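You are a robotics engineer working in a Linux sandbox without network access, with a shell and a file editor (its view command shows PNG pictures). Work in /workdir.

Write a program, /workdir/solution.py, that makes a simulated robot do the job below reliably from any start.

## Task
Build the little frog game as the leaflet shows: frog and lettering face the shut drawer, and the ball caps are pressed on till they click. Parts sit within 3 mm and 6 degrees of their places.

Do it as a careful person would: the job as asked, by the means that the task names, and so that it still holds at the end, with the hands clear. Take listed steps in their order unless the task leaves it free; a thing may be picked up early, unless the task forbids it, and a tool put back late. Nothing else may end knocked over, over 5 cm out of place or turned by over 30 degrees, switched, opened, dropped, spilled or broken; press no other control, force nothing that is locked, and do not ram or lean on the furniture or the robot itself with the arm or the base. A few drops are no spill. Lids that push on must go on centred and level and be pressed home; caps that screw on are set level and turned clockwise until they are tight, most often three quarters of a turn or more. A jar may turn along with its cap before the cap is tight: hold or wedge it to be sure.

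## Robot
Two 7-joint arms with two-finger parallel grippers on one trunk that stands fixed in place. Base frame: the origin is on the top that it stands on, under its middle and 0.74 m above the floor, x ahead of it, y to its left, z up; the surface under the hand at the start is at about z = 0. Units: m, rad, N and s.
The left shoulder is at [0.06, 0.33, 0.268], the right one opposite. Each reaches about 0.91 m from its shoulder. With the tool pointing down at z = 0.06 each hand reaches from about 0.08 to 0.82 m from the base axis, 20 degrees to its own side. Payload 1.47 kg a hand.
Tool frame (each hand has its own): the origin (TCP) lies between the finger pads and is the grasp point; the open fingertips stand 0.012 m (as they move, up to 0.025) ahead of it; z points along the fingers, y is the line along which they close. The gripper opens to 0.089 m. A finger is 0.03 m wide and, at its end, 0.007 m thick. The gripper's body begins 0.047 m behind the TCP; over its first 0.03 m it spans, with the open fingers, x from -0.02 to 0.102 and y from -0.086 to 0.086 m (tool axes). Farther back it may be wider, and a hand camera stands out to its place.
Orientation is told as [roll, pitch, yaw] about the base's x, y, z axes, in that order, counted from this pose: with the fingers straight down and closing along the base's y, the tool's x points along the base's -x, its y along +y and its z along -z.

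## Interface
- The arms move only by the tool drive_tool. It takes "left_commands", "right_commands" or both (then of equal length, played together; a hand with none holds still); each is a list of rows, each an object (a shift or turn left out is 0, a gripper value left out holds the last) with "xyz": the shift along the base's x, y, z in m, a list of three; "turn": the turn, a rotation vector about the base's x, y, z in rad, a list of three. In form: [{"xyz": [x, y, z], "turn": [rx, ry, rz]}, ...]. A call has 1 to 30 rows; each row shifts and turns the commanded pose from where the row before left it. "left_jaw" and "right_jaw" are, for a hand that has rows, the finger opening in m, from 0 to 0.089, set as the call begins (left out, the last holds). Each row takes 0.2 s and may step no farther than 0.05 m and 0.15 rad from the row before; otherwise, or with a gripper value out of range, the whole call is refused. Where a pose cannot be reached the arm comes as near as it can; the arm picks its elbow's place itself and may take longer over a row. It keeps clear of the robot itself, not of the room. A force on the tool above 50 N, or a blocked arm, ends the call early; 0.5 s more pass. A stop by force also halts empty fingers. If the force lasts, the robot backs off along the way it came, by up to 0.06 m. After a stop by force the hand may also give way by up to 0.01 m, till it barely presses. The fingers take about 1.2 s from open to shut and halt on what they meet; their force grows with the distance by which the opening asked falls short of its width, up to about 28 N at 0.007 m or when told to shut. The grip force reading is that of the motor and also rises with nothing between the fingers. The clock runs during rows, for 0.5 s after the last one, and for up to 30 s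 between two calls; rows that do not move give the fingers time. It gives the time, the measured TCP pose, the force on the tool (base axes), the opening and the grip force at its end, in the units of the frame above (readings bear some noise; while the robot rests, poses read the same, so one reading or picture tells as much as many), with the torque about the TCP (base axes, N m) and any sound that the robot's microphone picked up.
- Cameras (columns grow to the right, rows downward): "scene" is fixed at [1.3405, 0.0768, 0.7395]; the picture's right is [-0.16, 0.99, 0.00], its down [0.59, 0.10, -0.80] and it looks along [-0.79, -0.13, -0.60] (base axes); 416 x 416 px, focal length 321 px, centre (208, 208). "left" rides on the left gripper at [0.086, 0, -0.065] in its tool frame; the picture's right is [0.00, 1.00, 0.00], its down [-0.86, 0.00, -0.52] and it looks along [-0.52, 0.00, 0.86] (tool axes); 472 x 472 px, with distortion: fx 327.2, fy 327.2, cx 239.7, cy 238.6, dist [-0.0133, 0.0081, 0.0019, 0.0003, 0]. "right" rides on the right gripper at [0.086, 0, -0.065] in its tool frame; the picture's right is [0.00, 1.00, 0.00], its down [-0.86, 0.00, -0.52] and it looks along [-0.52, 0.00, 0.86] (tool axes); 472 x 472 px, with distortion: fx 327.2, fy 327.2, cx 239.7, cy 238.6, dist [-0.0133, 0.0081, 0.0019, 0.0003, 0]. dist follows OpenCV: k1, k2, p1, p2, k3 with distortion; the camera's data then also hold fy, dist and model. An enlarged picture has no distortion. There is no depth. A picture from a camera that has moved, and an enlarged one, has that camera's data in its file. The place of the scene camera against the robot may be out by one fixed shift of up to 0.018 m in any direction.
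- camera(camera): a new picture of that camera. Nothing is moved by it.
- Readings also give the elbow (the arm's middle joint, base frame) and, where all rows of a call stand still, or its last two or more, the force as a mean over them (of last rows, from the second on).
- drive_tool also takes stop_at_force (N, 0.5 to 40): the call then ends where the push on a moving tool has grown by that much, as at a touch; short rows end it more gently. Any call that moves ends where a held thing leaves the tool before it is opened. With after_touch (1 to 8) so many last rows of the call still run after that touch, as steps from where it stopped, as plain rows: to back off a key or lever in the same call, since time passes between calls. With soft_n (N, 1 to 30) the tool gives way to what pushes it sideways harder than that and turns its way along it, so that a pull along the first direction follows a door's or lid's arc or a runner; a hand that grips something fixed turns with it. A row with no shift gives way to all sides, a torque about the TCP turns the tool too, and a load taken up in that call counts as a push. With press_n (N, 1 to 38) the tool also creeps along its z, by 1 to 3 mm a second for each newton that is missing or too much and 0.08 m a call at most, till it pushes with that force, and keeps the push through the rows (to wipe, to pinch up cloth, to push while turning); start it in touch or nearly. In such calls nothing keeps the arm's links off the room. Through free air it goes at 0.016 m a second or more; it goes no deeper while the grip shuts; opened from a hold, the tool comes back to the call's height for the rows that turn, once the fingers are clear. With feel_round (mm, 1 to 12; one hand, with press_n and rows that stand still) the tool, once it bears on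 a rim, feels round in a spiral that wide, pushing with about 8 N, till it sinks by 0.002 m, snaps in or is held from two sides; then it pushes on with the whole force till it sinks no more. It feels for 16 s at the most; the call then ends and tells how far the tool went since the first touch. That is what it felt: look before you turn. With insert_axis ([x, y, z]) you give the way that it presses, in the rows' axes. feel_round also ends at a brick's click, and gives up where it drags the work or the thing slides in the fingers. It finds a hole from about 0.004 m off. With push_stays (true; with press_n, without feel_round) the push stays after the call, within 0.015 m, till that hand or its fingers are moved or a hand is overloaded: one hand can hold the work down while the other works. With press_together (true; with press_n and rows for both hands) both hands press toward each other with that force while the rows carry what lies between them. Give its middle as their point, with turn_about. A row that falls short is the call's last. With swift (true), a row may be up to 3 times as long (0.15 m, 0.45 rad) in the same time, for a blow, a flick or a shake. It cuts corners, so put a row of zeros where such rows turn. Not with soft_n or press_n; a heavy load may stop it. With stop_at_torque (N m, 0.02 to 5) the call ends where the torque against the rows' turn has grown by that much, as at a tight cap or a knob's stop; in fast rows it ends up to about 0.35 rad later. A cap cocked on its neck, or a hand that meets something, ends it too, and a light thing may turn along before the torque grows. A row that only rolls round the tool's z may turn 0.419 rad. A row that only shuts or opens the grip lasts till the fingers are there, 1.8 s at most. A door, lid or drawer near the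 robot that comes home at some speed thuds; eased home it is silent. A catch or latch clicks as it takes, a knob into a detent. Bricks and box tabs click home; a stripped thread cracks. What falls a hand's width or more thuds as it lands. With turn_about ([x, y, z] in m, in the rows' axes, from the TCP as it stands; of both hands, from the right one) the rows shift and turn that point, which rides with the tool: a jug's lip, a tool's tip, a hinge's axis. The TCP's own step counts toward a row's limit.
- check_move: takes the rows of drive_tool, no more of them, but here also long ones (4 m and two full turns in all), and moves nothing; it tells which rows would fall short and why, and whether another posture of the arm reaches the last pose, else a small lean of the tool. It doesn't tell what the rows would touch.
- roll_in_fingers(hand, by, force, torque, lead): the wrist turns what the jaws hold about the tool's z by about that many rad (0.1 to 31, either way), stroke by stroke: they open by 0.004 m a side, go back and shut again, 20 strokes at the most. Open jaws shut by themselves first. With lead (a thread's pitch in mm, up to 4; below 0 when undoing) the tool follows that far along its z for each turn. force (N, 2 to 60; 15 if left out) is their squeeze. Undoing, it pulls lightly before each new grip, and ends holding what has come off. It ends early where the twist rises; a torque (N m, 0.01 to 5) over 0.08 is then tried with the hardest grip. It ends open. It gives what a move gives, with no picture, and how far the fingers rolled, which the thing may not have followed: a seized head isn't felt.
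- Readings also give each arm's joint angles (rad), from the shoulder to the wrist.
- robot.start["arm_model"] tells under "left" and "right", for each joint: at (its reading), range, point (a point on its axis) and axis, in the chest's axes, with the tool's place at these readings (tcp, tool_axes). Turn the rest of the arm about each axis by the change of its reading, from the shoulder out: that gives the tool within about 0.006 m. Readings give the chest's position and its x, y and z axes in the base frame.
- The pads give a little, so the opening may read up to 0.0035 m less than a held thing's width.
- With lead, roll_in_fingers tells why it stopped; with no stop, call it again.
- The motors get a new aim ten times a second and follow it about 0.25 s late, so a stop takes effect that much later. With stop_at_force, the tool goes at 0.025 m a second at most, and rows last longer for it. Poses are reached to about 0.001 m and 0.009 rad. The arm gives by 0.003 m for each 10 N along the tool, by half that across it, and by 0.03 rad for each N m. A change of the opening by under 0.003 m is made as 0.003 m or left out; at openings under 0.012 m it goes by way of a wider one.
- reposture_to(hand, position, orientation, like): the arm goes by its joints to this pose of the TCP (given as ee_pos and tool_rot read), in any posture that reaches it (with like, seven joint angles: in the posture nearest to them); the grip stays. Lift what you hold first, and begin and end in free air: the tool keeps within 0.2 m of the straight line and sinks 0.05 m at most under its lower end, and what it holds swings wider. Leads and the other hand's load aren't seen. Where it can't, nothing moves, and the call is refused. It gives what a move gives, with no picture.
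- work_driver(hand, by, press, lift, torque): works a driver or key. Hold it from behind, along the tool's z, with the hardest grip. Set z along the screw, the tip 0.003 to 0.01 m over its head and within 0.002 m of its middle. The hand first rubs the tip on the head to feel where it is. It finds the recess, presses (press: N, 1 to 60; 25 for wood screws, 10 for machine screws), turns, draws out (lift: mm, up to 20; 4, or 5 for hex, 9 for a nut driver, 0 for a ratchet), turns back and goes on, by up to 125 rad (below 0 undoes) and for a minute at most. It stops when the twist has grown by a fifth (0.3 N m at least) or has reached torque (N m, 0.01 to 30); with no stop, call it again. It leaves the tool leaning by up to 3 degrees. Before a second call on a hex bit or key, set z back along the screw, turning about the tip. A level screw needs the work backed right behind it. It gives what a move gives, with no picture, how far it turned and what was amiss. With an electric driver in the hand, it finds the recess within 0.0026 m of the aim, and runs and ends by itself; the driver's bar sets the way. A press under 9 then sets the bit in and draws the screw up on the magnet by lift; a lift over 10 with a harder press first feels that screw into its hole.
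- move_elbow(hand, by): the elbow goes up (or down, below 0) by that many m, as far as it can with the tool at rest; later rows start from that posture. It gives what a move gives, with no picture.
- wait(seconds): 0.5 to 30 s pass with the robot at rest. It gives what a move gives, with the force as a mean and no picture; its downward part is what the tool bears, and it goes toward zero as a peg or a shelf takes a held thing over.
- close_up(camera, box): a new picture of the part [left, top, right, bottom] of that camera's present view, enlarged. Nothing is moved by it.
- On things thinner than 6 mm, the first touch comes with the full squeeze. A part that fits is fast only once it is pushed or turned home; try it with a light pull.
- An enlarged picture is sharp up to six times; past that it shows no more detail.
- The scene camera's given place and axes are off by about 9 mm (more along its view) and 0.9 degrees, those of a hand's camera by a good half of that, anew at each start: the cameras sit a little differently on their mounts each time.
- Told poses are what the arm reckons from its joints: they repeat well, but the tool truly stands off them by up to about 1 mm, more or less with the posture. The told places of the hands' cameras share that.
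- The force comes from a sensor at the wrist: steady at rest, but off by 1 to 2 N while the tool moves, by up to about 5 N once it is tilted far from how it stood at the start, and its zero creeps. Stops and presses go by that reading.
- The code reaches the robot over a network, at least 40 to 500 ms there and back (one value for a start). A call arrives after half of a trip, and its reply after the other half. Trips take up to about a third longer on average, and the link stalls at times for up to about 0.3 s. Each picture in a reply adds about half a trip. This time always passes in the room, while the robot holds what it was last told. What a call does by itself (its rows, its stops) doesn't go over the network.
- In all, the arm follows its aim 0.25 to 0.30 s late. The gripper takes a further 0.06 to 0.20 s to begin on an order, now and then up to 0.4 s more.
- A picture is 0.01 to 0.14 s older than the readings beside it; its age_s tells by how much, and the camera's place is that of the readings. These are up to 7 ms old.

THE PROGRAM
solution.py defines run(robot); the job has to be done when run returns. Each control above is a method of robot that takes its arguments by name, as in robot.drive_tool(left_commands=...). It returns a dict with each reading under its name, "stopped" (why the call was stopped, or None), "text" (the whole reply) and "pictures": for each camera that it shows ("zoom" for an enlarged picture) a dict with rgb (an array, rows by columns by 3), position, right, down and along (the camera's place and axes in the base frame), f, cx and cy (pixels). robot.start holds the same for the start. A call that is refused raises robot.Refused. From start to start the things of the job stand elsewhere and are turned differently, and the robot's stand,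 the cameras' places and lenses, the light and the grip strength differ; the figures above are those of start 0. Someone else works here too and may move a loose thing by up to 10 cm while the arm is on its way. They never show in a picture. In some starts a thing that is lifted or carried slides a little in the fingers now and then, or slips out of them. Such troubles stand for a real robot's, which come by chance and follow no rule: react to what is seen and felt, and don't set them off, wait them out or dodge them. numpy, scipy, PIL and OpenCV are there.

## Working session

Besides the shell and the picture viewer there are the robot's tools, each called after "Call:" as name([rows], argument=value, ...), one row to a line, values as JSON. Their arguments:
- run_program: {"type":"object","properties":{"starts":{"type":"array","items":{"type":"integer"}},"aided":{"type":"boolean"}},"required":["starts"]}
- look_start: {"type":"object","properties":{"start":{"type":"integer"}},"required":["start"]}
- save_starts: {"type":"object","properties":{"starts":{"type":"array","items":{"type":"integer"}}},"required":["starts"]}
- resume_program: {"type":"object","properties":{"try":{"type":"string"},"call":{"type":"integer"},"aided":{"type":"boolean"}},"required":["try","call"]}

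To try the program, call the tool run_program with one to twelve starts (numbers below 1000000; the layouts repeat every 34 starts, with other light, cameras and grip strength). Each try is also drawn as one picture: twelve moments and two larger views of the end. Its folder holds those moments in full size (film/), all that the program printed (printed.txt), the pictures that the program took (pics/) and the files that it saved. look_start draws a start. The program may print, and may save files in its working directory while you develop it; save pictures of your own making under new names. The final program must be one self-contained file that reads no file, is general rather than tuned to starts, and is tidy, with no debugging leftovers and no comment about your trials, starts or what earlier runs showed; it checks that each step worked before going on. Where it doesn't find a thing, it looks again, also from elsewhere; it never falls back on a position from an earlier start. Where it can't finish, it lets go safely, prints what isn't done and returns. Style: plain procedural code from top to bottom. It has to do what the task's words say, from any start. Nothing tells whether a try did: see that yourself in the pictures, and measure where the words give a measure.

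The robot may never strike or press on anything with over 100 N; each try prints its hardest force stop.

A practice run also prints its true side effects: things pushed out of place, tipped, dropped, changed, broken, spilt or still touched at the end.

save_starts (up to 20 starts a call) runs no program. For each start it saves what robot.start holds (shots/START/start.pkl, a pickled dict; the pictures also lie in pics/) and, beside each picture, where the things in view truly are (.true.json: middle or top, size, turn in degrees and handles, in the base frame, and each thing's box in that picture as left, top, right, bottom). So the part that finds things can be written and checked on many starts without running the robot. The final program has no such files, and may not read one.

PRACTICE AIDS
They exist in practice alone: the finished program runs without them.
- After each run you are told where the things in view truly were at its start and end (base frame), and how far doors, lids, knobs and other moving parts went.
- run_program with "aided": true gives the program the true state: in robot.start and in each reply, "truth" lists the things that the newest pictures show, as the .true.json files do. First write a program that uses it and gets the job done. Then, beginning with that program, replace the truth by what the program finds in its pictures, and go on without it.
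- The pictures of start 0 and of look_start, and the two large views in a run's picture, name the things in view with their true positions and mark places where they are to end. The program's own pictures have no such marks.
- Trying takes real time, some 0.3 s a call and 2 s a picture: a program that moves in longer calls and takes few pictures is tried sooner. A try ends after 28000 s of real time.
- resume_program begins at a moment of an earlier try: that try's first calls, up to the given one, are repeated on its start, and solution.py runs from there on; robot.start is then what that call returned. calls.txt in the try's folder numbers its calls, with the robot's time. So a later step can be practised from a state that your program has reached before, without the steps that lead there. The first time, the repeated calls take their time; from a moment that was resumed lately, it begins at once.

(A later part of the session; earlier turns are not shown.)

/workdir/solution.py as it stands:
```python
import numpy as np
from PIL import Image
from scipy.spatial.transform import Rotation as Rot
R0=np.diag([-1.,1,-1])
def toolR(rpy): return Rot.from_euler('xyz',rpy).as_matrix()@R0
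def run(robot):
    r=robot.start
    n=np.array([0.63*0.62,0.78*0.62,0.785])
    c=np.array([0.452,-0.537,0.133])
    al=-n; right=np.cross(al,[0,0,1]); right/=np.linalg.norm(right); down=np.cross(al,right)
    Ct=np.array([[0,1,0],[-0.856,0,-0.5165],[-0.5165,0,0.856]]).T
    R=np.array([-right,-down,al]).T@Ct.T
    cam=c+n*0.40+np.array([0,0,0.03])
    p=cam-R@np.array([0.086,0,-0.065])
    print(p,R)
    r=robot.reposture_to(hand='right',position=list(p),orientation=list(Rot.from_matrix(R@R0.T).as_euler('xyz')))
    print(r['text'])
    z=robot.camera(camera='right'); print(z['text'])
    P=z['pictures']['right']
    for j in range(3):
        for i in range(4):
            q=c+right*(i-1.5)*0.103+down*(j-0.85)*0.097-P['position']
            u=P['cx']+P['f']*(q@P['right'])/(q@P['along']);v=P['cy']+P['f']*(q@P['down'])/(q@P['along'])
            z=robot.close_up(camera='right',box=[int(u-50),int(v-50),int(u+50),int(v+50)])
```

View /tmp/m3.png

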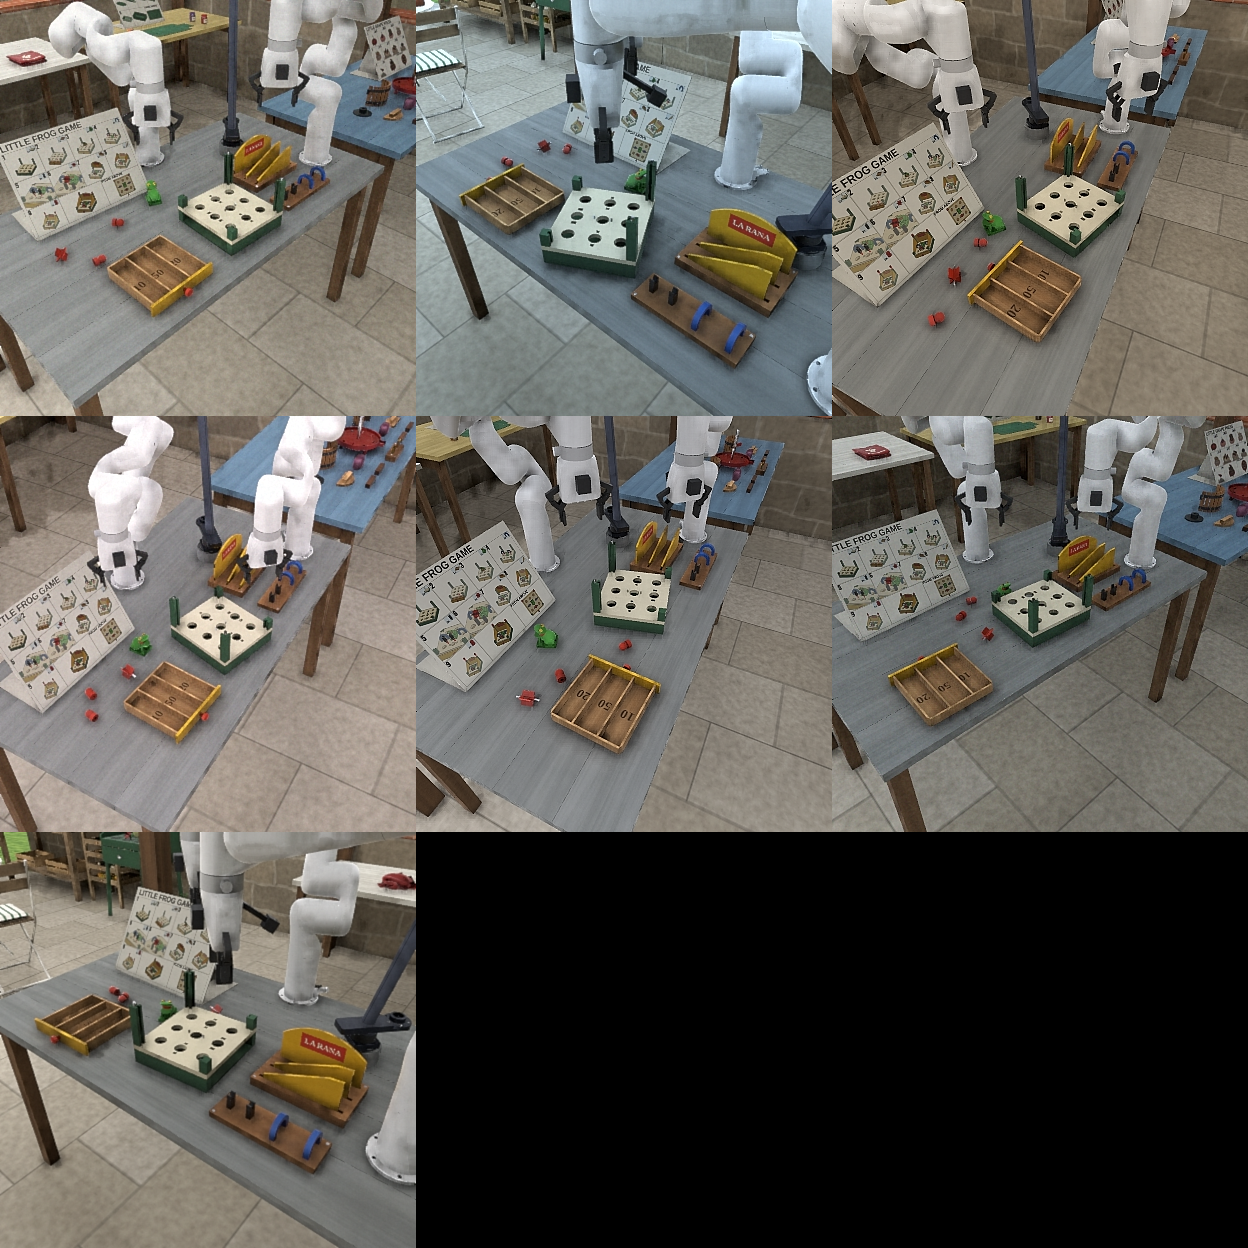

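```bash
cd /workdir; for f in runs/006_start0/pics/00[2-9]*.json; do cut -c1-230 $f; echo; done; python3 -c "
import pickle,numpy as np
np.set_printoptions(precision=4,suppress=True,linewidth=150)
from scipy.spatial.transform import Rotation as Rot
for s in range(0,34,3):
    d=pickle.load(open(f'/workdir/shots/{s}/start.pkl','rb'))
    for h in ['left','right']:
        P=d['pictures'][h];m=d['arm_model'][h]
        R=np.array(m['tool_axes']).T; p=np.array(d[h+'_ee_pos'])
        C=np.array([P['right'],P['down'],P['along']]).T
        print(s,h[0],R.T@(P['position']-p),Rot.from_matrix(R.T@C).as_rotvec(),P['f'],P['fy'],P['cx'],P['cy'],P['dist'],P['rgb'].shape[0], np.array(m['tcp'])+d['chest position']-p)
    P=d['pictures']['scene']; print('   scene',P['f'],P['cx'],P['rgb'].shape, P.get('dist'))
"
```

```text
{"position": [0.6085, -0.3425, 0.4768], "right": [0.7789, -0.6272, 0.0012], "down": [-0.4927, -0.6106, 0.62], "along": [-0.3881, -0.4835, -0.7846], "f": 327.2, "cx": 239.7, "cy": 238.6, "fy": 327.2, "dist": [-0.0133, 0.0081, 0.001

{"position": [0.6085, -0.3425, 0.4768], "right": [0.779, -0.627, 0.0012], "down": [-0.4926, -0.6108, 0.6199], "along": [-0.3879, -0.4836, -0.7846], "f": 1537.3, "cx": -320.9, "cy": 4.1, "age_s": 0.039}

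{"position": [0.6085, -0.3425, 0.4768], "right": [0.779, -0.627, 0.0012], "down": [-0.4925, -0.6108, 0.62], "along": [-0.388, -0.4836, -0.7846], "f": 1543.6, "cx": 50.4, "cy": 3.0, "age_s": 0.036}

{"position": [0.6085, -0.3425, 0.4768], "right": [0.779, -0.627, 0.0012], "down": [-0.4925, -0.6108, 0.62], "along": [-0.388, -0.4836, -0.7846], "f": 1542.4, "cx": 428.0, "cy": 3.2, "age_s": 0.044}

{"position": [0.6085, -0.3425, 0.4768], "right": [0.779, -0.627, 0.0012], "down": [-0.4926, -0.6107, 0.62], "along": [-0.388, -0.4836, -0.7846], "f": 1536.1, "cx": 799.4, "cy": 4.1, "age_s": 0.028}

{"position": [0.6085, -0.3425, 0.4768], "right": [0.779, -0.627, 0.0012], "down": [-0.4926, -0.6107, 0.62], "along": [-0.388, -0.4836, -0.7846], "f": 1534.8, "cx": -320.5, "cy": 352.6, "age_s": 0.046}

{"position": [0.6085, -0.3425, 0.4768], "right": [0.779, -0.627, 0.0012], "down": [-0.4925, -0.6107, 0.62], "along": [-0.388, -0.4837, -0.7846], "f": 1539.8, "cx": 50.4, "cy": 352.2, "age_s": 0.05}

0 l [ 0.0865  0.0005 -0.0646] [-0.4261 -0.4267  1.5296] 327.2 327.2 239.7 238.6 [-0.0133  0.0081  0.0019  0.0003  0.    ] 472 [-0.0003 -0.0001  0.0001]
0 r [ 0.0861  0.0009 -0.0647] [-0.4258 -0.4268  1.5299] 327.2 327.2 239.7 238.6 [-0.0133  0.0081  0.0019  0.0003  0.    ] 472 [-0.0001  0.      0.0001]
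   scene 321.4 208.0 (416, 416, 3) None
3 l [ 0.0868  0.     -0.0647] [-0.4268 -0.4255  1.5271] 327.2 327.2 239.7 238.6 [-0.0133  0.0081  0.0019  0.0003  0.    ] 472 [ 0.     -0.0002  0.    ]
3 r [ 0.0871  0.0002 -0.0649] [-0.427  -0.4253  1.527 ] 327.2 327.2 239.7 238.6 [-0.0133  0.0081  0.0019  0.0003  0.    ] 472 [-0.0001  0.      0.0002]
   scene 360.8 208.0 (416, 416, 3) None
6 l [ 0.0858 -0.0008 -0.0647] [-0.4265 -0.4259  1.5274] 327.2 327.2 239.7 238.6 [-0.0133  0.0081  0.0019  0.0003  0.    ] 472 [-0.0001 -0.0002  0.0001]
6 r [ 0.0861 -0.0011 -0.0649] [-0.4261 -0.4262  1.5274] 327.2 327.2 239.7 238.6 [-0.0133  0.0081  0.0019  0.0003  0.    ] 472 [-0.0003 -0.0001  0.    ]
   scene 326.2 208.0 (416, 416, 3) None
9 l [ 0.0858  0.0005 -0.0645] [-0.4257 -0.4267  1.528 ] 327.2 327.2 239.7 238.6 [-0.0133  0.0081  0.0019  0.0003  0.    ] 472 [ 0.      0.0003 -0.0004]
9 r [ 0.0856  0.0004 -0.0646] [-0.4255 -0.4266  1.5281] 327.2 327.2 239.7 238.6 [-0.0133  0.0081  0.0019  0.0003  0.    ] 472 [-0.0001  0.0002 -0.0002]
   scene 571.5 208.0 (416, 416, 3) None
12 l [ 0.087  -0.0005 -0.0645] [-0.4263 -0.4258  1.5297] 327.2 327.2 239.7 238.6 [-0.0133  0.0081  0.0019  0.0003  0.    ] 472 [0.     0.0001 0.0002]
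12 r [ 0.0874 -0.0005 -0.0648] [-0.4265 -0.426   1.5299] 327.2 327.2 239.7 238.6 [-0.0133  0.0081  0.0019  0.0003  0.    ] 472 [-0.0001  0.0004  0.0002]
   scene 431.0 208.0 (416, 416, 3) None
15 l [ 0.0856 -0.0002 -0.0648] [-0.4241 -0.4276  1.5276] 327.2 327.2 239.7 238.6 [-0.0133  0.0081  0.0019  0.0003  0.    ] 472 [0.     0.0001 0.0002]
15 r [ 0.0854 -0.0002 -0.0645] [-0.4242 -0.4277  1.5273] 327.2 327.2 239.7 238.6 [-0.0133  0.0081  0.0019  0.0003  0.    ] 472 [0.     0.0001 0.0001]
   scene 486.2 208.0 (416, 416, 3) None
18 l [ 0.0866  0.0002 -0.0645] [-0.4271 -0.4259  1.5286] 327.2 327.2 239.7 238.6 [-0.0133  0.0081  0.0019  0.0003  0.    ] 472 [ 0.0002 -0.0003  0.    ]
18 r [ 0.0869  0.0004 -0.0647] [-0.4268 -0.4259  1.5283] 327.2 327.2 239.7 238.6 [-0.0133  0.0081  0.0019  0.0003  0.    ] 472 [ 0.0001 -0.0001  0.0002]
   scene 363.2 208.0 (416, 416, 3) None
21 l [ 0.0871  0.0003 -0.0646] [-0.4247 -0.4274  1.5287] 327.2 327.2 239.7 238.6 [-0.0133  0.0081  0.0019  0.0003  0.    ] 472 [-0.0001  0.      0.    ]
21 r [ 0.0872  0.001  -0.0648] [-0.4248 -0.4276  1.5288] 327.2 327.2 239.7 238.6 [-0.0133  0.0081  0.0019  0.0003  0.    ] 472 [-0.0001  0.0001  0.    ]
   scene 442.2 208.0 (416, 416, 3) None
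24 l [ 0.0869  0.0009 -0.0647] [-0.427  -0.4255  1.5299] 327.2 327.2 239.7 238.6 [-0.0133  0.0081  0.0019  0.0003  0.    ] 472 [0.0001 0.0003 0.0004]
24 r [ 0.087   0.0011 -0.0647] [-0.4273 -0.4252  1.5297] 327.2 327.2 239.7 238.6 [-0.0133  0.0081  0.0019  0.0003  0.    ] 472 [0.0002 0.     0.0003]
   scene 315.1 208.0 (416, 416, 3) None
27 l [ 0.0856  0.0002 -0.0646] [-0.4265 -0.4266  1.5292] 327.2 327.2 239.7 238.6 [-0.0133  0.0081  0.0019  0.0003  0.    ] 472 [-0.0002  0.0001 -0.0001]
27 r [ 0.0853  0.0003 -0.0643] [-0.4263 -0.4266  1.5293] 327.2 327.2 239.7 238.6 [-0.0133  0.0081  0.0019  0.0003  0.    ] 472 [-0.0002  0.     -0.0004]
   scene 436.6 208.0 (416, 416, 3) None
30 l [ 0.0856  0.0004 -0.065 ] [-0.4263 -0.4249  1.5285] 327.2 327.2 239.7 238.6 [-0.0133  0.0081  0.0019  0.0003  0.    ] 472 [-0.0003 -0.0001  0.0002]
30 r [ 0.0852  0.0008 -0.0649] [-0.426  -0.4247  1.5284] 327.2 327.2 239.7 238.6 [-0.0133  0.0081  0.0019  0.0003  0.    ] 472 [-0.0003 -0.0001  0.0002]
   scene 571.5 208.0 (416, 416, 3) None
33 l [ 0.0864  0.001  -0.0648] [-0.4266 -0.4261  1.5305] 327.2 327.2 239.7 238.6 [-0.0133  0.0081  0.0019  0.0003  0.    ] 472 [-0.0002  0.0001  0.    ]
33 r [ 0.0863  0.0015 -0.0645] [-0.4267 -0.4262  1.5306] 327.2 327.2 239.7 238.6 [-0.0133  0.0081  0.0019  0.0003  0.    ] 472 [ 0.      0.0001 -0.0001]
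   scene 412.1 208.0 (416, 416, 3) None
```

```bash
cd /workdir
cat > dev/survey_lib.py <<'E'
import numpy as np, json, pickle, cv2
from scipy.spatial.transform import Rotation as Rot
np.set_printoptions(precision=4,suppress=True,linewidth=170)
R0=np.diag([-1.,1,-1])
CT=np.array([[0,1,0],[-0.856,0,-0.5165],[-0.5165,0,0.856]]).T
CP=np.array([0.086,0,-0.065])
S={}
def toolR(rpy): return Rot.from_euler('xyz',rpy).as_matrix()@R0
def Rz(a): return Rot.from_rotvec([0,0,a]).as_matrix()
def Ry(a): return Rot.from_rotvec([0,a,0]).as_matrix()
def down(yaw,pitch=0): return Rz(yaw)@Ry(pitch)@R0
def pose(h): return np.array(S['r'][h+'_ee_pos']),toolR(S['r'][h+'_tool_rot'])
def wrap(a): return (a+np.pi)%(2*np.pi)-np.pi
def heading(R): 
    y=R[:,1]; return np.arctan2(-y[0],y[1])
def j7(h,p,yaw):
    s=-1 if h=='right' else 1
    az=np.arctan2(p[1]-s*0.33,p[0]-0.06)
    return wrap(s*(yaw-az)-np.pi)
def move(h,p,R=None,jaw=None,step=0.04,quiet=False,**kw):
    p0,Ra=pose(h)
    if R is None: R=Ra
    p=np.array(p,float)
    ya,yb=heading(Ra),heading(R)
    dy=wrap(yb-ya); s=-1 if h=='right' else 1
    ja=S['r'][h+'_joint angles'][6]
    je=ja+s*dy+wrap(j7(h,p,ya)-j7(h,p0,ya))
    if abs(je)>np.pi and abs(dy)>0.05: dy-=s*np.sign(je)*2*np.pi
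    A=Rz(-ya)@Ra;B=Rz(-yb)@R; w=Rot.from_matrix(B@A.T).as_rotvec()
    n=int(max(np.linalg.norm(p-p0)/step,(abs(dy)+np.linalg.norm(w))/0.14))+1
    rows=[];Rp=Ra
    for i in range(1,n+1):
        Ri=Rz(ya+dy*i/n)@Rot.from_rotvec(w*i/n).as_matrix()@A
        rows.append({'xyz':list((p-p0)/n),'turn':list(Rot.from_matrix(Ri@Rp.T).as_rotvec())});Rp=Ri
    while rows:
        a={h+'_commands':rows[:30]};rows=rows[30:]
        if jaw is not None:a[h+'_jaw']=jaw
        S['r']=S['robot'].drive_tool(**a,**kw)
        if S['r']['stopped']:break
    r=S['r'];q,Rq=pose(h)
    extra=[l for l in r['text'].split('\n') if not l.split(':')[0] in r and 'joints allow' not in l]
    if not quiet: print(h[0],'t',r['time_s'],q,'err',np.round((q-p)*1000,1),'rot %.3f'%np.linalg.norm(Rot.from_matrix(Rq@R.T).as_rotvec()),'F',r[h+'_force'],'T',r[h+'_ft_torque'],'w',r[h+'_width'],r[h+'_gripper_force'],'j7',r[h+'_joint angles'][6],r['stopped'] or '',extra or '')
    return r
def jaw(h,w,n=7):
    r=S['r']=S['robot'].drive_tool(**{h+'_commands':[{}]*n,h+'_jaw':w});print('jaw',r[h+'_width'],r[h+'_gripper_force'],r[h+'_force'],r[h+'_ft_torque'])
def campose(target,dist,yaw,pitch=0):
    R=down(yaw,pitch); al=(R@CT)[:,2]
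    return np.array(target)-al*dist-R@CP,R
def pic(h,tag=None):
    r=S['robot'].camera(camera=h);P=r['pictures'][h];S['P'+h]=P
    keep(P,tag,h);return P
def keep(P,tag,h):
    if tag:
        P=dict(P);P['reading']={k:v for k,v in S['r'].items() if k not in('pictures','text')};P['hand']=h
        pickle.dump(P,open('k_%s.pkl'%tag,'wb'))
def zoom(h,X,half,tag=None):
    P=S['P'+h];q=np.array(X)-P['position'];z=q@P['along']
    u=P['cx']+P['f']*(q@P['right'])/z;v=P['cy']+P['f']*(q@P['down'])/z;s=max(39,P['f']*half/z)
    N=P['rgb'].shape[0]
    u=np.clip(u,s,N-s);v=np.clip(v,s,N-s)
    Z=S['robot'].close_up(camera=h,box=[int(u-s),int(v-s),int(u+s),int(v+s)])['pictures']['zoom']
    keep(Z,tag,h);return Z
def begin(robot): S['robot']=robot;S['r']=robot.start
def truth(name,r=None): return [t for t in (r or S['robot'].start)['truth'] if t['name']==name]
E
cat > dev/t.py <<'E'
def run(robot):
    begin(robot)
    print(str(robot.start['truth'])[:600])
    import os; print(os.getcwd())
    c=np.array([0.416,-0.094,0]);Rc=Rz(np.radians(38));W=lambda x,y,z:c+Rc@np.array([x,y,z])
    move('left',[0.25,0.55,0.35],down(0.9))
    k=0
    for yaw,pitch,d in [(-52,31,0.42),(-142,31,0.42),(-232,31,0.42),(-232,0,0.42),(-142,0,0.42),(-52,0,0.42),(-100,15,0.36)]:
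        move('right',*campose(W(0,0,0.06),d,np.radians(yaw),np.radians(pitch)))
        pic('right','c%d'%k)
        zoom('right',W(0,0,0.06),0.155,'c%dz'%k)
        if k in(0,2,3,4):
            for i,(x,y,z) in enumerate([(-.108,-.098,.085),(.108,-.098,.085),(-.108,.098,.17),(.108,.098,.17),(0,0,.06),(0,-.06,.06),(.07,0,.06)]):
                zoom('right',W(x,y,z),0.03,'c%d_%d'%(k,i))
        k+=1
    move('right',*campose(W(0,-0.11,0.03),0.33,np.radians(-232),np.radians(-25)))
    pic('right','f');zoom('right',W(0,-0.11,0.04),0.14,'fz')
    zoom('right',W(-.1,-0.11,0.04),0.05,'f0');zoom('right',W(.1,-0.11,0.04),0.05,'f1')
    zoom('right',W(-.108,0.098,0.12),0.07,'f2');zoom('right',W(.108,0.098,0.12),0.07,'f3');zoom('right',W(0,0,0.06),0.03,'f4')
E
cat dev/survey_lib.py dev/t.py > solution.py
```

```text
(no output)
```

Call:
run_program(starts=[0], aided=true)

```text
start 0: the program ran to its end; ended at 60 s after 58 calls; force stops 0; side effects: none; picture: runs/007_start0/film.png
truly, at the start (base frame, m): game case middle [0.416, -0.094, 0.089], turned 38.0 degrees; back board middle [0.138, 0.074, 0.07], turned 135.0 degrees; side board middle [0.173, 0.11, 0.053], turned 135.0 degrees; side board middle [0.209, 0.145, 0.053], turned 135.0 degrees; frog middle [0.601, -0.443, 0.033], turned 111.0 degrees; mill post middle [0.368, 0.163, 0.03], turned 135.0 degrees; bridge middle [0.283, 0.247, 0.033], turned -135.0 degrees; mill post middle [0.332, 0.198, 0.03], turned 135.0 degrees; bridge middle [0.23, 0.301, 0.033], turned -135.0 degrees; mill wheel middle [0.632, -0.012, 0.015], turned -143.0 degrees; score drawer middle [0.693, -0.201, 0.019], turned -140.0 degrees; ball cap middle [0.454, -0.32, 0.013], turned 39.0 degrees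; ball cap middle [0.808, -0.357, 0.013], turned -92.0 degrees; leaflet middle [0.452, -0.537, 0.133], turned 141.0 degrees
truly, at the end (base frame, m): game case middle [0.416, -0.094, 0.089], turned 38.0 degrees; back board middle [0.138, 0.074, 0.07], turned 135.0 degrees; side board middle [0.173, 0.11, 0.053], turned 135.0 degrees; side board middle [0.209, 0.145, 0.053], turned 135.0 degrees; frog middle [0.601, -0.443, 0.033], turned 111.0 degrees; mill post middle [0.368, 0.163, 0.03], turned 135.0 degrees; bridge middle [0.283, 0.247, 0.033], turned -135.0 degrees; mill post middle [0.332, 0.198, 0.03], turned 135.0 degrees; bridge middle [0.23, 0.301, 0.033], turned -135.0 degrees; mill wheel middle [0.632, -0.012, 0.015], turned -143.0 degrees; score drawer middle [0.693, -0.201, 0.019], turned -140.0 degrees; ball cap middle [0.454, -0.32, 0.013], turned 39.0 degrees; ball cap middle [0.808, -0.357, 0.013], turned -92.0 degrees; leaflet middle [0.452, -0.537, 0.133], turned 141.0 degrees
[{'name': 'game case', 'centre': [0.416, -0.094, 0.089], 'size': [0.24, 0.22, 0.177], 'yaw': 38.0, 'tilt': 0, 'foot_top_z': [0.0, 0.177]}, {'name': 'back board', 'centre': [0.138, 0.074, 0.07], 'size': [0.206, 0.006, 0.132], 'yaw': 135.0, 'tilt': 0, 'foot_top_z': [0.004, 0.136]}, {'name': 'side board', 'centre': [0.173, 0.11, 0.053], 'size': [0.186, 0.006, 0.098], 'yaw': 135.0, 'tilt': 0, 'foot_top_z': [0.004, 0.102]}, {'name': 'side board', 'centre': [0.209, 0.145, 0.053], 'size': [0.186, 0.006, 0.098], 'yaw': 135.0, 'tilt': 0, 'foot_top_z': [0.004, 0.102]}, {'name': 'frog', 'centre': [0.601,
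/workdir/runs/007_start0
l t 3.8 [0.2502 0.549  0.3497] err [ 0.2 -1.  -0.3] rot 0.006 F [-0.5, 0.1, 0.4] T [0.0, -0.07, 0.0] w 0.0888 0.1 j7 -2.309  
r t 6.9 [ 0.4406 -0.125   0.3795] err [ 0.3  0.1 -0.4] rot 0.003 F [0.2, -0.7, 0.0] T [0.08, 0.03, -0.02] w 0.0888 0.0 j7 -1.998  
r t 15.7 [ 0.3849 -0.1181  0.3802] err [-0.   0.2  0.3] rot 0.003 F [0.2, 0.2, 1.0] T [-0.07, 0.08, 0.0] w 0.0888 0.0 j7 -0.155  
r t 20.2 [ 0.3924 -0.0633  0.3801] err [ 0.7 -0.4  0.2] rot 0.005 F [-0.6, 0.3, -0.2] T [-0.06, -0.09, 0.02] w 0.0888 0.2 j7 1.688  
r t 27.6 [ 0.4959 -0.1967  0.3541] err [-0.7  0.5 -0.4] rot 0.007 F [0.0, 0.0, 0.0] T [0.0, -0.01, 0.01] w 0.0888 0.1 j7 1.157  
r t 36.3 [ 0.5193 -0.0133  0.3542] err [ 0.1  0.1 -0.3] rot 0.004 F [0.3, 0.0, 0.4] T [0.0, 0.03, 0.0] w 0.0888 0.1 j7 0.14  
r t 45.0 [0.3358 0.0097 0.3541] err [ 0.4  0.5 -0.4] rot 0.004 F [0.2, -0.1, 0.1] T [0.01, 0.03, 0.0] w 0.0888 0.2 j7 -1.539  
r t 48.8 [ 0.4223 -0.0609  0.3205] err [ 0.5  0.  -0.2] rot 0.007 F [0.2, 0.1, 0.4] T [-0.02, 0.02, 0.01] w 0.0888 0.1 j7 -1.152  
r t 55.4 [ 0.587  -0.3137  0.1904] err [-0.4 -0.3 -1. ] rot 0.004 F [0.5, -0.3, 0.2] T [0.04, 0.06, 0.01] w 0.0888 0.0 j7 0.967
```

```bash
cd /workdir; ls runs/007*/ | head -80 | tr '\n' ' '
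```

```text
calls.txt film film.png k_c0.pkl k_c0_0.pkl k_c0_1.pkl k_c0_2.pkl k_c0_3.pkl k_c0_4.pkl k_c0_5.pkl k_c0_6.pkl k_c0z.pkl k_c1.pkl k_c1z.pkl k_c2.pkl k_c2_0.pkl k_c2_1.pkl k_c2_2.pkl k_c2_3.pkl k_c2_4.pkl k_c2_5.pkl k_c2_6.pkl k_c2z.pkl k_c3.pkl k_c3_0.pkl k_c3_1.pkl k_c3_2.pkl k_c3_3.pkl k_c3_4.pkl k_c3_5.pkl k_c3_6.pkl k_c3z.pkl k_c4.pkl k_c4_0.pkl k_c4_1.pkl k_c4_2.pkl k_c4_3.pkl k_c4_4.pkl k_c4_5.pkl k_c4_6.pkl k_c4z.pkl k_c5.pkl k_c5z.pkl k_c6.pkl k_c6z.pkl k_f.pkl k_f0.pkl k_f1.pkl k_f2.pkl k_f3.pkl k_f4.pkl k_fz.pkl pics printed.txt solution.py 
```

```bash
cd /workdir; cat > dev/mont.py <<'E'
import sys,pickle,glob,numpy as np,cv2
# usage: mont.py run cols size tag tag ...   (tags: k_ pickles or pics file stems); output /tmp/a.png
run=glob.glob('/workdir/runs/%s*'%sys.argv[1])[0];cols=int(sys.argv[2]);sz=int(sys.argv[3]);ims=[]
for t in sys.argv[4:]:
    f=glob.glob(f'{run}/k_{t}.pkl')
    if f: im=pickle.load(open(f[0],'rb'))['rgb'][:,:,::-1]
    else: im=cv2.imread((glob.glob(f'{run}/pics/{t}*.png')+glob.glob(f'{run}/{t}*.png')+glob.glob(f'{run}/film/{t}*.png'))[0])
    im=cv2.resize(im,(sz,sz),interpolation=cv2.INTER_CUBIC if sz>im.shape[0] else cv2.INTER_AREA)
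    im=(255*(im/255.)**0.75).astype(np.uint8)
    cv2.putText(im,t,(4,14),0,0.5,(255,0,255),1);ims.append(im)
while len(ims)%cols: ims.append(np.zeros_like(ims[0]))
cv2.imwrite('/tmp/a.png',np.vstack([np.hstack(ims[i:i+cols]) for i in range(0,len(ims),cols)]))
E
python3 dev/mont.py 007 3 472 c0z c3z fz c0_0 c0_2 c0_4 c0_5 c0_6 f4
```

```text
(no output)
```

View /tmp/a.png

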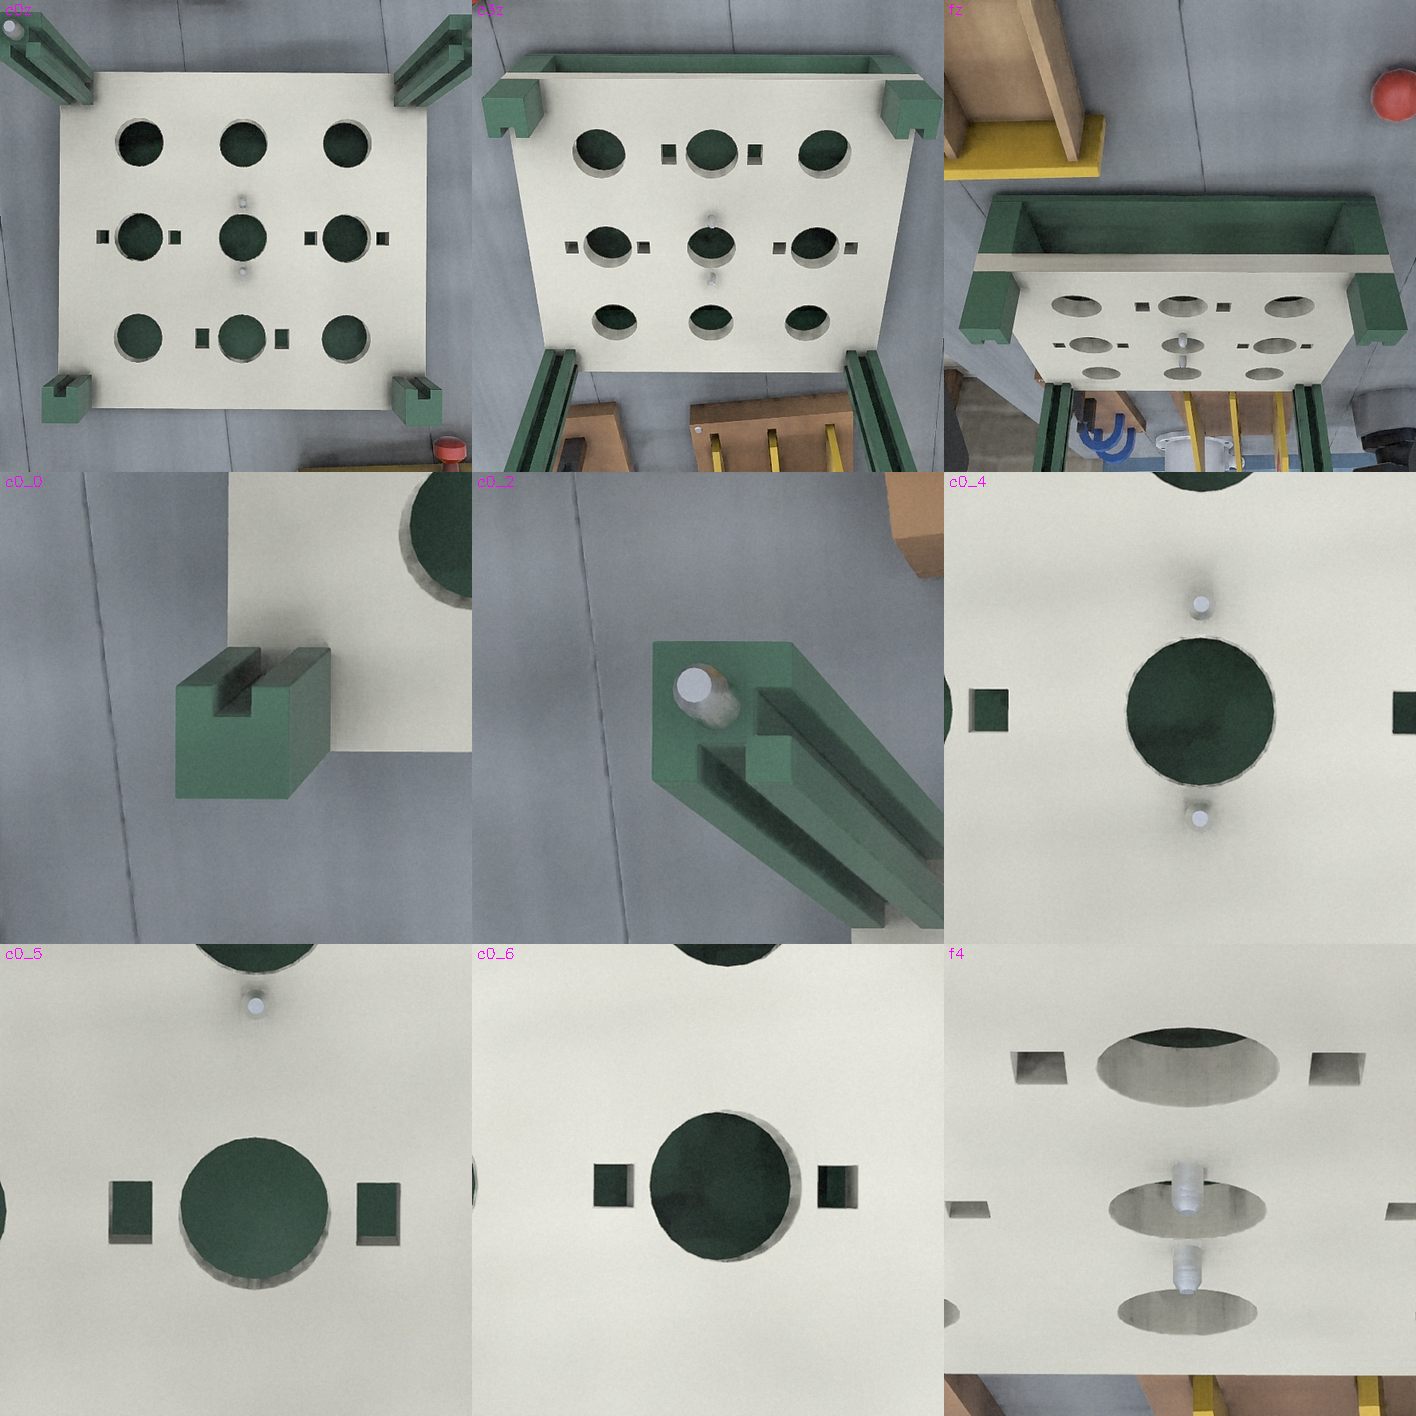

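```bash
cd /workdir; cat > dev/vis.py <<'E'
import numpy as np, pickle, glob, cv2
from scipy.spatial.transform import Rotation as Rot
from scipy.ndimage import map_coordinates, gaussian_filter, gaussian_filter1d
from scipy.optimize import least_squares
np.set_printoptions(precision=4,suppress=True,linewidth=170)
def Rz(a): return Rot.from_rotvec([0,0,a]).as_matrix()
def load(run,tag): return pickle.load(open(glob.glob(f'/workdir/runs/{run}*/k_{tag}.pkl')[0],'rb'))
def camRp(P,d=np.zeros(6)):
    C=np.array([P['right'],P['down'],P['along']]).T
    U,_,V=np.linalg.svd(C);C=U@V
    return C@Rot.from_rotvec(d[3:]).as_matrix(),P['position']+C@d[:3]
def proj(P,X,d=np.zeros(6)):
    C,p=camRp(P,d);q=(np.atleast_2d(X)-p)@C;x=q[:,0]/q[:,2];y=q[:,1]/q[:,2]
    if 'dist' in P:
        k1,k2,p1,p2,k3=P['dist'];r=x*x+y*y;s=1+k1*r+k2*r*r
        x,y=x*s+2*p1*x*y+p2*(r+2*x*x),y*s+p1*(r+2*y*y)+2*p2*x*y
    return np.c_[P['cx']+P['f']*x,P['cy']+P['f']*y]
def ray(P,uv,d=np.zeros(6)):
    C,p=camRp(P,d);uv=np.atleast_2d(uv).astype(float)
    return p,np.c_[(uv[:,0]-P['cx'])/P['f'],(uv[:,1]-P['cy'])/P['f'],np.ones(len(uv))]@C.T
def onplane(P,uv,n,c,d=np.zeros(6)):
    p,r=ray(P,uv,d);return p+r*((c-p@n)/(r@n))[:,None]
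def ortho(P,O,ex,ey,lim,d=np.zeros(6),px=700,grid=0.005,gam=0.75):
    """picture re-projected on plane O+a*ex+b*ey with a mm grid"""
    a0,a1,b0,b1=lim;s=max(a1-a0,b1-b0)/px
    A,B=np.meshgrid(np.arange(a0,a1,s),np.arange(b1,b0,-s))
    uv=proj(P,np.array(O)+A.reshape(-1,1)*ex+B.reshape(-1,1)*ey,d).astype(np.float32)
    im=cv2.remap(P['rgb'][:,:,::-1].copy(),uv[:,0].reshape(A.shape),uv[:,1].reshape(A.shape),cv2.INTER_CUBIC)
    im=(255*(im/255.)**gam).astype(np.uint8);o=im.copy()
    for k in range(int(np.ceil(a0/grid)),int(a1/grid)+1):
        x=int(round((k*grid-a0)/s));cv2.line(o,(x,0),(x,9999),(255,255,0),1);cv2.putText(im,'%g'%round(k*grid*1000,1),(x+2,12),0,0.38,(255,0,255),1);cv2.putText(o,'%g'%round(k*grid*1000,1),(x+2,12),0,0.38,(255,0,255),1)
    for k in range(int(np.ceil(b0/grid)),int(b1/grid)+1):
        y=int(round((b1-k*grid)/s));cv2.line(o,(0,y),(9999,y),(255,255,0),1);cv2.putText(im,'%g'%round(k*grid*1000,1),(2,y-2),0,0.38,(255,0,255),1);cv2.putText(o,'%g'%round(k*grid*1000,1),(2,y-2),0,0.38,(255,0,255),1)
    return cv2.addWeighted(im,0.7,o,0.3,0)
def sheet(ims,cols,f='/tmp/a.png'):
    h=max(i.shape[0] for i in ims);w=max(i.shape[1] for i in ims)
    ims=[np.pad(i,((0,h-i.shape[0]),(0,w-i.shape[1]),(0,0))) for i in ims]
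    while len(ims)%cols: ims.append(np.zeros_like(ims[0]))
    cv2.imwrite(f,np.vstack([np.hstack(ims[i:i+cols]) for i in range(0,len(ims),cols)]))
E
cat > dev/deckfit.py <<'E'
from vis import *
tags=['c0z','c1z','c2z','c3z','c4z','c5z','c6z']+['c%d_%d'%(a,b) for a in(0,2,3,4) for b in (4,5,6)]
V=[load('007',t) for t in tags];grp=[int(t[1]) for t in tags]
# shape: sx, yfront, ymid, yback, r, bridge dx, bw, bh, post dx, pw, ph, W/2, D/2
sh=np.array([.068,-.064,0,.064,.016,.0235,.0043,.0045,.026,.0045,.0065,.12,.11])
def model(s):
    X=[];N=[]
    a=np.linspace(0,2*np.pi,40,endpoint=False);n=np.c_[np.cos(a),np.sin(a)]
    for x in(-s[0],0,s[0]):
        for y in s[1:4]: X.append([x,y]+n*s[4]);N.append(n)
    def rect(c,w,h,sg=1,k=4,f=.6):
        t=np.linspace(-f,f,k)
        for e in(-1,1):
            X.append(np.c_[c[0]+e*w+0*t,c[1]+h*t]);N.append(np.tile([sg*e,0],(k,1)))
            X.append(np.c_[c[0]+w*t,c[1]+e*h+0*t]);N.append(np.tile([0,sg*e],(k,1)))
    for e in(-1,1):
        for g in(-1,1): rect([e*s[0]+g*s[5],s[2]],s[6],s[7])
        rect([e*s[8],s[1]],s[9],s[10])
    rect([0,0],s[11],s[12],-1,25,.75)
    X=np.vstack(X);N=np.vstack(N);return np.c_[X,0*X[:,0]],np.c_[N,0*X[:,0]]
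def W(c,X): return X@Rz(c[3]).T+c[:3]
c=np.array([.416,-.094,.057,np.radians(38)]);d=np.zeros(6);dd=np.zeros((7,6));pp=np.zeros(2)
for it,(rng,near,mode) in enumerate([(.009,1,0),(.005,1,0),(.003,1,1),(.0015,1,1),(.001,0,1),(.0006,0,1),(.0006,0,2),(.0005,0,2)]):
    X,N=model(sh);obs=[]
    for P,g in zip(V,grp):
        if it<2 and P['f']>1500: obs.append(None);continue
        D=d+dd[g];Xw=W(c,X);Nw=N@Rz(c[3]).T;C,p=camRp(P,D)
        t=np.linspace(-rng,rng,41);uv=proj(P,(Xw[:,None]+Nw[:,None]*t[None,:,None]).reshape(-1,3),D)+pp
        G=gaussian_filter(P['rgb'].astype(float).mean(2),0.7)
        I=map_coordinates(G,[uv[:,1],uv[:,0]],order=3,cval=np.nan,prefilter=False).reshape(len(X),-1)
        gr=np.gradient(I,axis=1);ok=np.isfinite(gr).all(1);gr=np.nan_to_num(gr)
        k=gr.argmax(1);ok&=(k>0)&(k<40)&(np.nan_to_num(I[:,-1]-I[:,0])>15);k=k.clip(1,39);i=np.arange(len(X))
        a,b,e=gr[i,k-1],gr[i,k],gr[i,k+1];tt=t[k]+(t[1]-t[0])*.5*(a-e)/np.minimum(a-2*b+e,-1e-9)
        v=p-Xw;sl=(v*Nw).sum(1)/v[:,2]
        ok&=(sl>-0.01)|((sl<-0.15)&(not near))
        if it<2: ok[360:-100]=False
        obs.append((i[ok],proj(P,Xw+Nw*tt[:,None],D)[ok]))
    def res(x,split=False):
        c_,d_=x[:4],x[4:10];s_=sh.copy();dd_=dd
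        if mode>=1: s_[:13]=x[10:23]
        if mode==2: dd_=x[23:].reshape(7,6)
        X,N=model(s_);out=[]
        for P,g,o in zip(V,grp,obs):
            if o is None: continue
            p,r=ray(dict(P,dist=None),o[1],d_+dd_[g]);Q=p+r*((c_[2]-p[2])/r[:,2])[:,None]
            out.append((((Q-c_[:3])@Rz(c_[3])-X[o[0]])*N[o[0]]).sum(1)*1000)
        if split: return out
        out.append(d_/np.array([.01]*3+[.02]*3)*.1)
        if mode>=1: out.append((s_[11:13]-[.12,.11])*1e4)
        if mode==2: out.append((dd_/np.array([.0005]*3+[.001]*3)).ravel()*.1)
        return np.concatenate(out)
    x=np.r_[c,d,sh if mode else [],dd.ravel() if mode==2 else []]
    x=least_squares(res,x,loss='soft_l1',f_scale=rng*100,x_scale=1e-3,max_nfev=15).x
    c,d=x[:4],x[4:10]
    if mode: sh=x[10:23]
    if mode==2: dd=x[23:].reshape(7,6)
    print(it,c,d*1000,np.round([np.median(abs(o)) for o in res(x,True)],2)[:9])
print(sh*1000);print(dd*1000)
pickle.dump((c,d,dd),open('/tmp/c007.pkl','wb'))
E
cd dev; time python3 deckfit.py
```

```text
0 [ 0.4152 -0.0917  0.0587  0.6554] [ 0.561  -0.6976  5.5387  6.5154 -7.7976  3.6569] [0.47 0.24 0.4  0.58 0.45 0.5  0.34]
1 [ 0.4152 -0.0918  0.0582  0.6536] [ 0.3805 -0.7559  5.9227  6.4438 -7.3879  5.7675] [0.33 0.18 0.2  0.33 0.42 0.34 0.33]
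2 [ 0.4154 -0.0919  0.0579  0.6528] [-0.5277  0.506   6.1137  9.5276 -5.3326  6.6182] [0.12 0.09 0.12 0.26 0.21 0.36 0.23 0.39 0.33]
3 [ 0.4154 -0.0919  0.0579  0.6512] [-0.3823  0.4873  6.0395  9.5392 -5.6962  8.1337] [0.1  0.08 0.12 0.27 0.18 0.38 0.24 0.42 0.3 ]
4 [ 0.4154 -0.0919  0.0583  0.6517] [-0.2996 -0.1095  5.6476  8.0698 -5.8854  7.5969] [0.12 0.08 0.1  0.26 0.2  0.37 0.24 0.38 0.41]
5 [ 0.4154 -0.0919  0.0584  0.6504] [ 0.0274  0.1515  5.5454  8.7292 -6.6345  8.9103] [0.1  0.08 0.12 0.25 0.19 0.35 0.25 0.34 0.35]
6 [ 0.4156 -0.0922  0.0587  0.662 ] [-0.8361 -1.688   5.337   4.275  -3.8326 -2.3252] [0.06 0.05 0.06 0.07 0.06 0.05 0.04 0.21 0.14]
7 [ 0.4156 -0.0923  0.0588  0.6639] [-1.2151 -1.6833  5.2891  4.1387 -3.1799 -4.0711] [0.07 0.05 0.06 0.07 0.06 0.05 0.05 0.22 0.14]
[ 68.0544 -64.0652   1.9845  64.0507  15.8897  23.5115   4.169    4.5559  26.0487   4.5966   6.6227 119.9994 109.9994]
[[-0.2596 -0.1341  0.1591 -0.6417 -0.2993  0.4583]
 [ 0.0139  0.2704 -0.073   0.6339  0.3954 -0.1914]
 [-0.1228 -0.1823 -0.1238  0.7965 -0.6728 -0.7525]
 [ 0.081   0.2027 -0.3191  1.1517  0.3929  0.1191]
 [-0.2323  0.0338 -0.2006  0.1167  0.9614 -0.0208]
 [ 0.4527 -0.1454  0.3255 -2.9131 -0.8683 -0.2794]
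 [ 0.1833  0.0127  0.3926 -2.6895  0.0211  0.6521]]
real	0m5.578s
user	0m8.872s
sys	0m0.146s
```

```bash
cd /workdir/dev; for p in "-.5,-.5" "-.5,0" "0,-.5"; do sed "s/pp=np.zeros(2)/pp=np.array([$p])/" deckfit.py > /tmp/df.py; echo $p; PYTHONPATH=. python3 /tmp/df.py | sed -n '8,9p'; done; sed -i "s/pp=np.zeros(2)/pp=np.array([-.5,-.5])/" deckfit.py; python3 deckfit.py | tail -11
python3 -c "
from vis import *
for t in ['c0','c0z','c0_4','c0_5','c0_6']:
    P=load('007',t);print(P['f'],P['cx'],P['cy'],P['position'],P['right'],P['down'],P['rgb'].shape)
"
```

```text
-.5,-.5
-.5,0
0,-.5
5 [ 0.4154 -0.0919  0.0584  0.6516] [-0.2033  0.0948  5.5907  9.2828 -6.7613  7.5947] [0.11 0.08 0.12 0.21 0.19 0.33 0.23 0.16 0.13]
6 [ 0.4154 -0.092   0.0586  0.6529] [ 0.1364 -1.2409  5.5147  5.8215 -7.4534  6.401 ] [0.06 0.06 0.05 0.06 0.06 0.06 0.05 0.07 0.04]
7 [ 0.4157 -0.0925  0.0589  0.6644] [-1.1468 -1.4818  5.1559  5.1976 -3.901  -4.5871] [0.05 0.05 0.05 0.06 0.06 0.05 0.05 0.05 0.04]
[ 68.0555 -64.0642   1.9823  64.048   15.8898  23.515    4.1835   4.5508  26.0358   4.58     6.605  119.9985 110.0005]
[[-0.0707  0.2012  0.0545 -0.213  -0.9007  0.4319]
 [-0.1163 -0.0794 -0.0994 -0.0652  0.9086 -0.2492]
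 [-0.0374 -0.0687 -0.02    1.4972 -0.9005 -0.9282]
 [ 0.2612  0.0752 -0.2572  1.0562 -0.053  -0.1701]
 [-0.1393  0.2475 -0.2743  0.4503  1.1028  0.2476]
 [ 0.1222 -0.1318  0.4294 -3.2507 -0.3391 -0.1502]
 [ 0.0395 -0.187   0.4293 -3.3305  0.3851  0.7108]]
327.2 239.7 238.6 [ 0.4153 -0.0923  0.4796] [0.7862 0.6179 0.0029] [ 0.6179 -0.7862  0.0041] (472, 472, 3)
635.2 239.3 237.7 [ 0.4152 -0.0923  0.4795] [0.786  0.6183 0.003 ] [ 0.6183 -0.786   0.0042] (472, 472, 3)
1977.9 246.1 239.6 [ 0.4153 -0.0923  0.4795] [0.786  0.6183 0.003 ] [ 0.6183 -0.786   0.0043] (472, 472, 3)
1980.0 246.3 -44.9 [ 0.4153 -0.0923  0.4795] [0.786  0.6183 0.003 ] [ 0.6183 -0.786   0.0043] (472, 472, 3)
1977.9 -80.7 240.1 [ 0.4152 -0.0923  0.4795] [0.786  0.6183 0.003 ] [ 0.6183 -0.786   0.0043] (472, 472, 3)Traceback (most recent call last):
  File "/tmp/df.py", line 1, in <module>
    from vis import *
  File "/workdir/dev/vis.py", line 1, in <module>
    import numpy as np, pickle, glob, cv2
ModuleNotFoundError: No module named 'cv2'
Traceback (most recent call last):
  File "/tmp/df.py", line 1, in <module>
    from vis import *
  File "/workdir/dev/vis.py", line 1, in <module>
    import numpy as np, pickle, glob, cv2
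ModuleNotFoundError: No module named 'cv2'
Traceback (most recent call last):
  File "/tmp/df.py", line 1, in <module>
    from vis import *
  File "/workdir/dev/vis.py", line 1, in <module>
    import numpy as np, pickle, glob, cv2
ModuleNotFoundError: No module named 'cv2'
```

```bash
cd /workdir/dev; sed -i "s/return np.c_\[P\['cx'\]+P\['f'\]\*x,P\['cy'\]+P\['f'\]\*y\]/return np.c_[P['cx']+P['f']*x,P['cy']+P['f']*y]-0.5/; s/uv=np.atleast_2d(uv).astype(float)/uv=np.atleast_2d(uv).astype(float)+0.5/" vis.py; sed -i "s/pp=np.array(\[-.5,-.5\])/pp=np.zeros(2)/" deckfit.py
cat > /tmp/o.py <<'E'
import sys;sys.path.insert(0,'/workdir/dev')
from vis import *
c,d,dd=pickle.load(open('/tmp/c007.pkl','rb'));R=Rz(c[3]);ex,ey,ez=R.T;O=c[:3]
def o(t,n,h,lim,**k):
    P=load('007',t);D=d+(dd[int(t[1])] if t[0]=='c' else 0)
    a,b,e={'z':(ex,ey,ez),'y':(ex,ez,ey),'x':(ey,ez,ex)}[n]
    return ortho(P,O+e*h,a,b,lim,D,**k)
sheet([o('c3_0','y',-.11,(-.13,-.08,-.012,.038),px=470),o('c0_0','z',.034,(-.13,-.09,-.12,-.08),px=470),o('c0_2','z',.108,(-.13,-.09,.08,.12),px=470),
o('c3_2','y',.088,(-.135,-.085,.075,.125),px=470),o('f0','y',-.11,(-.135,-.045,-.07,.04),px=470,grid=.01),o('f2','y',.088,(-.17,-.04,-.01,.12),px=470,grid=.01)],3)
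E
python3 /tmp/o.py
```

```text
(no output)
```

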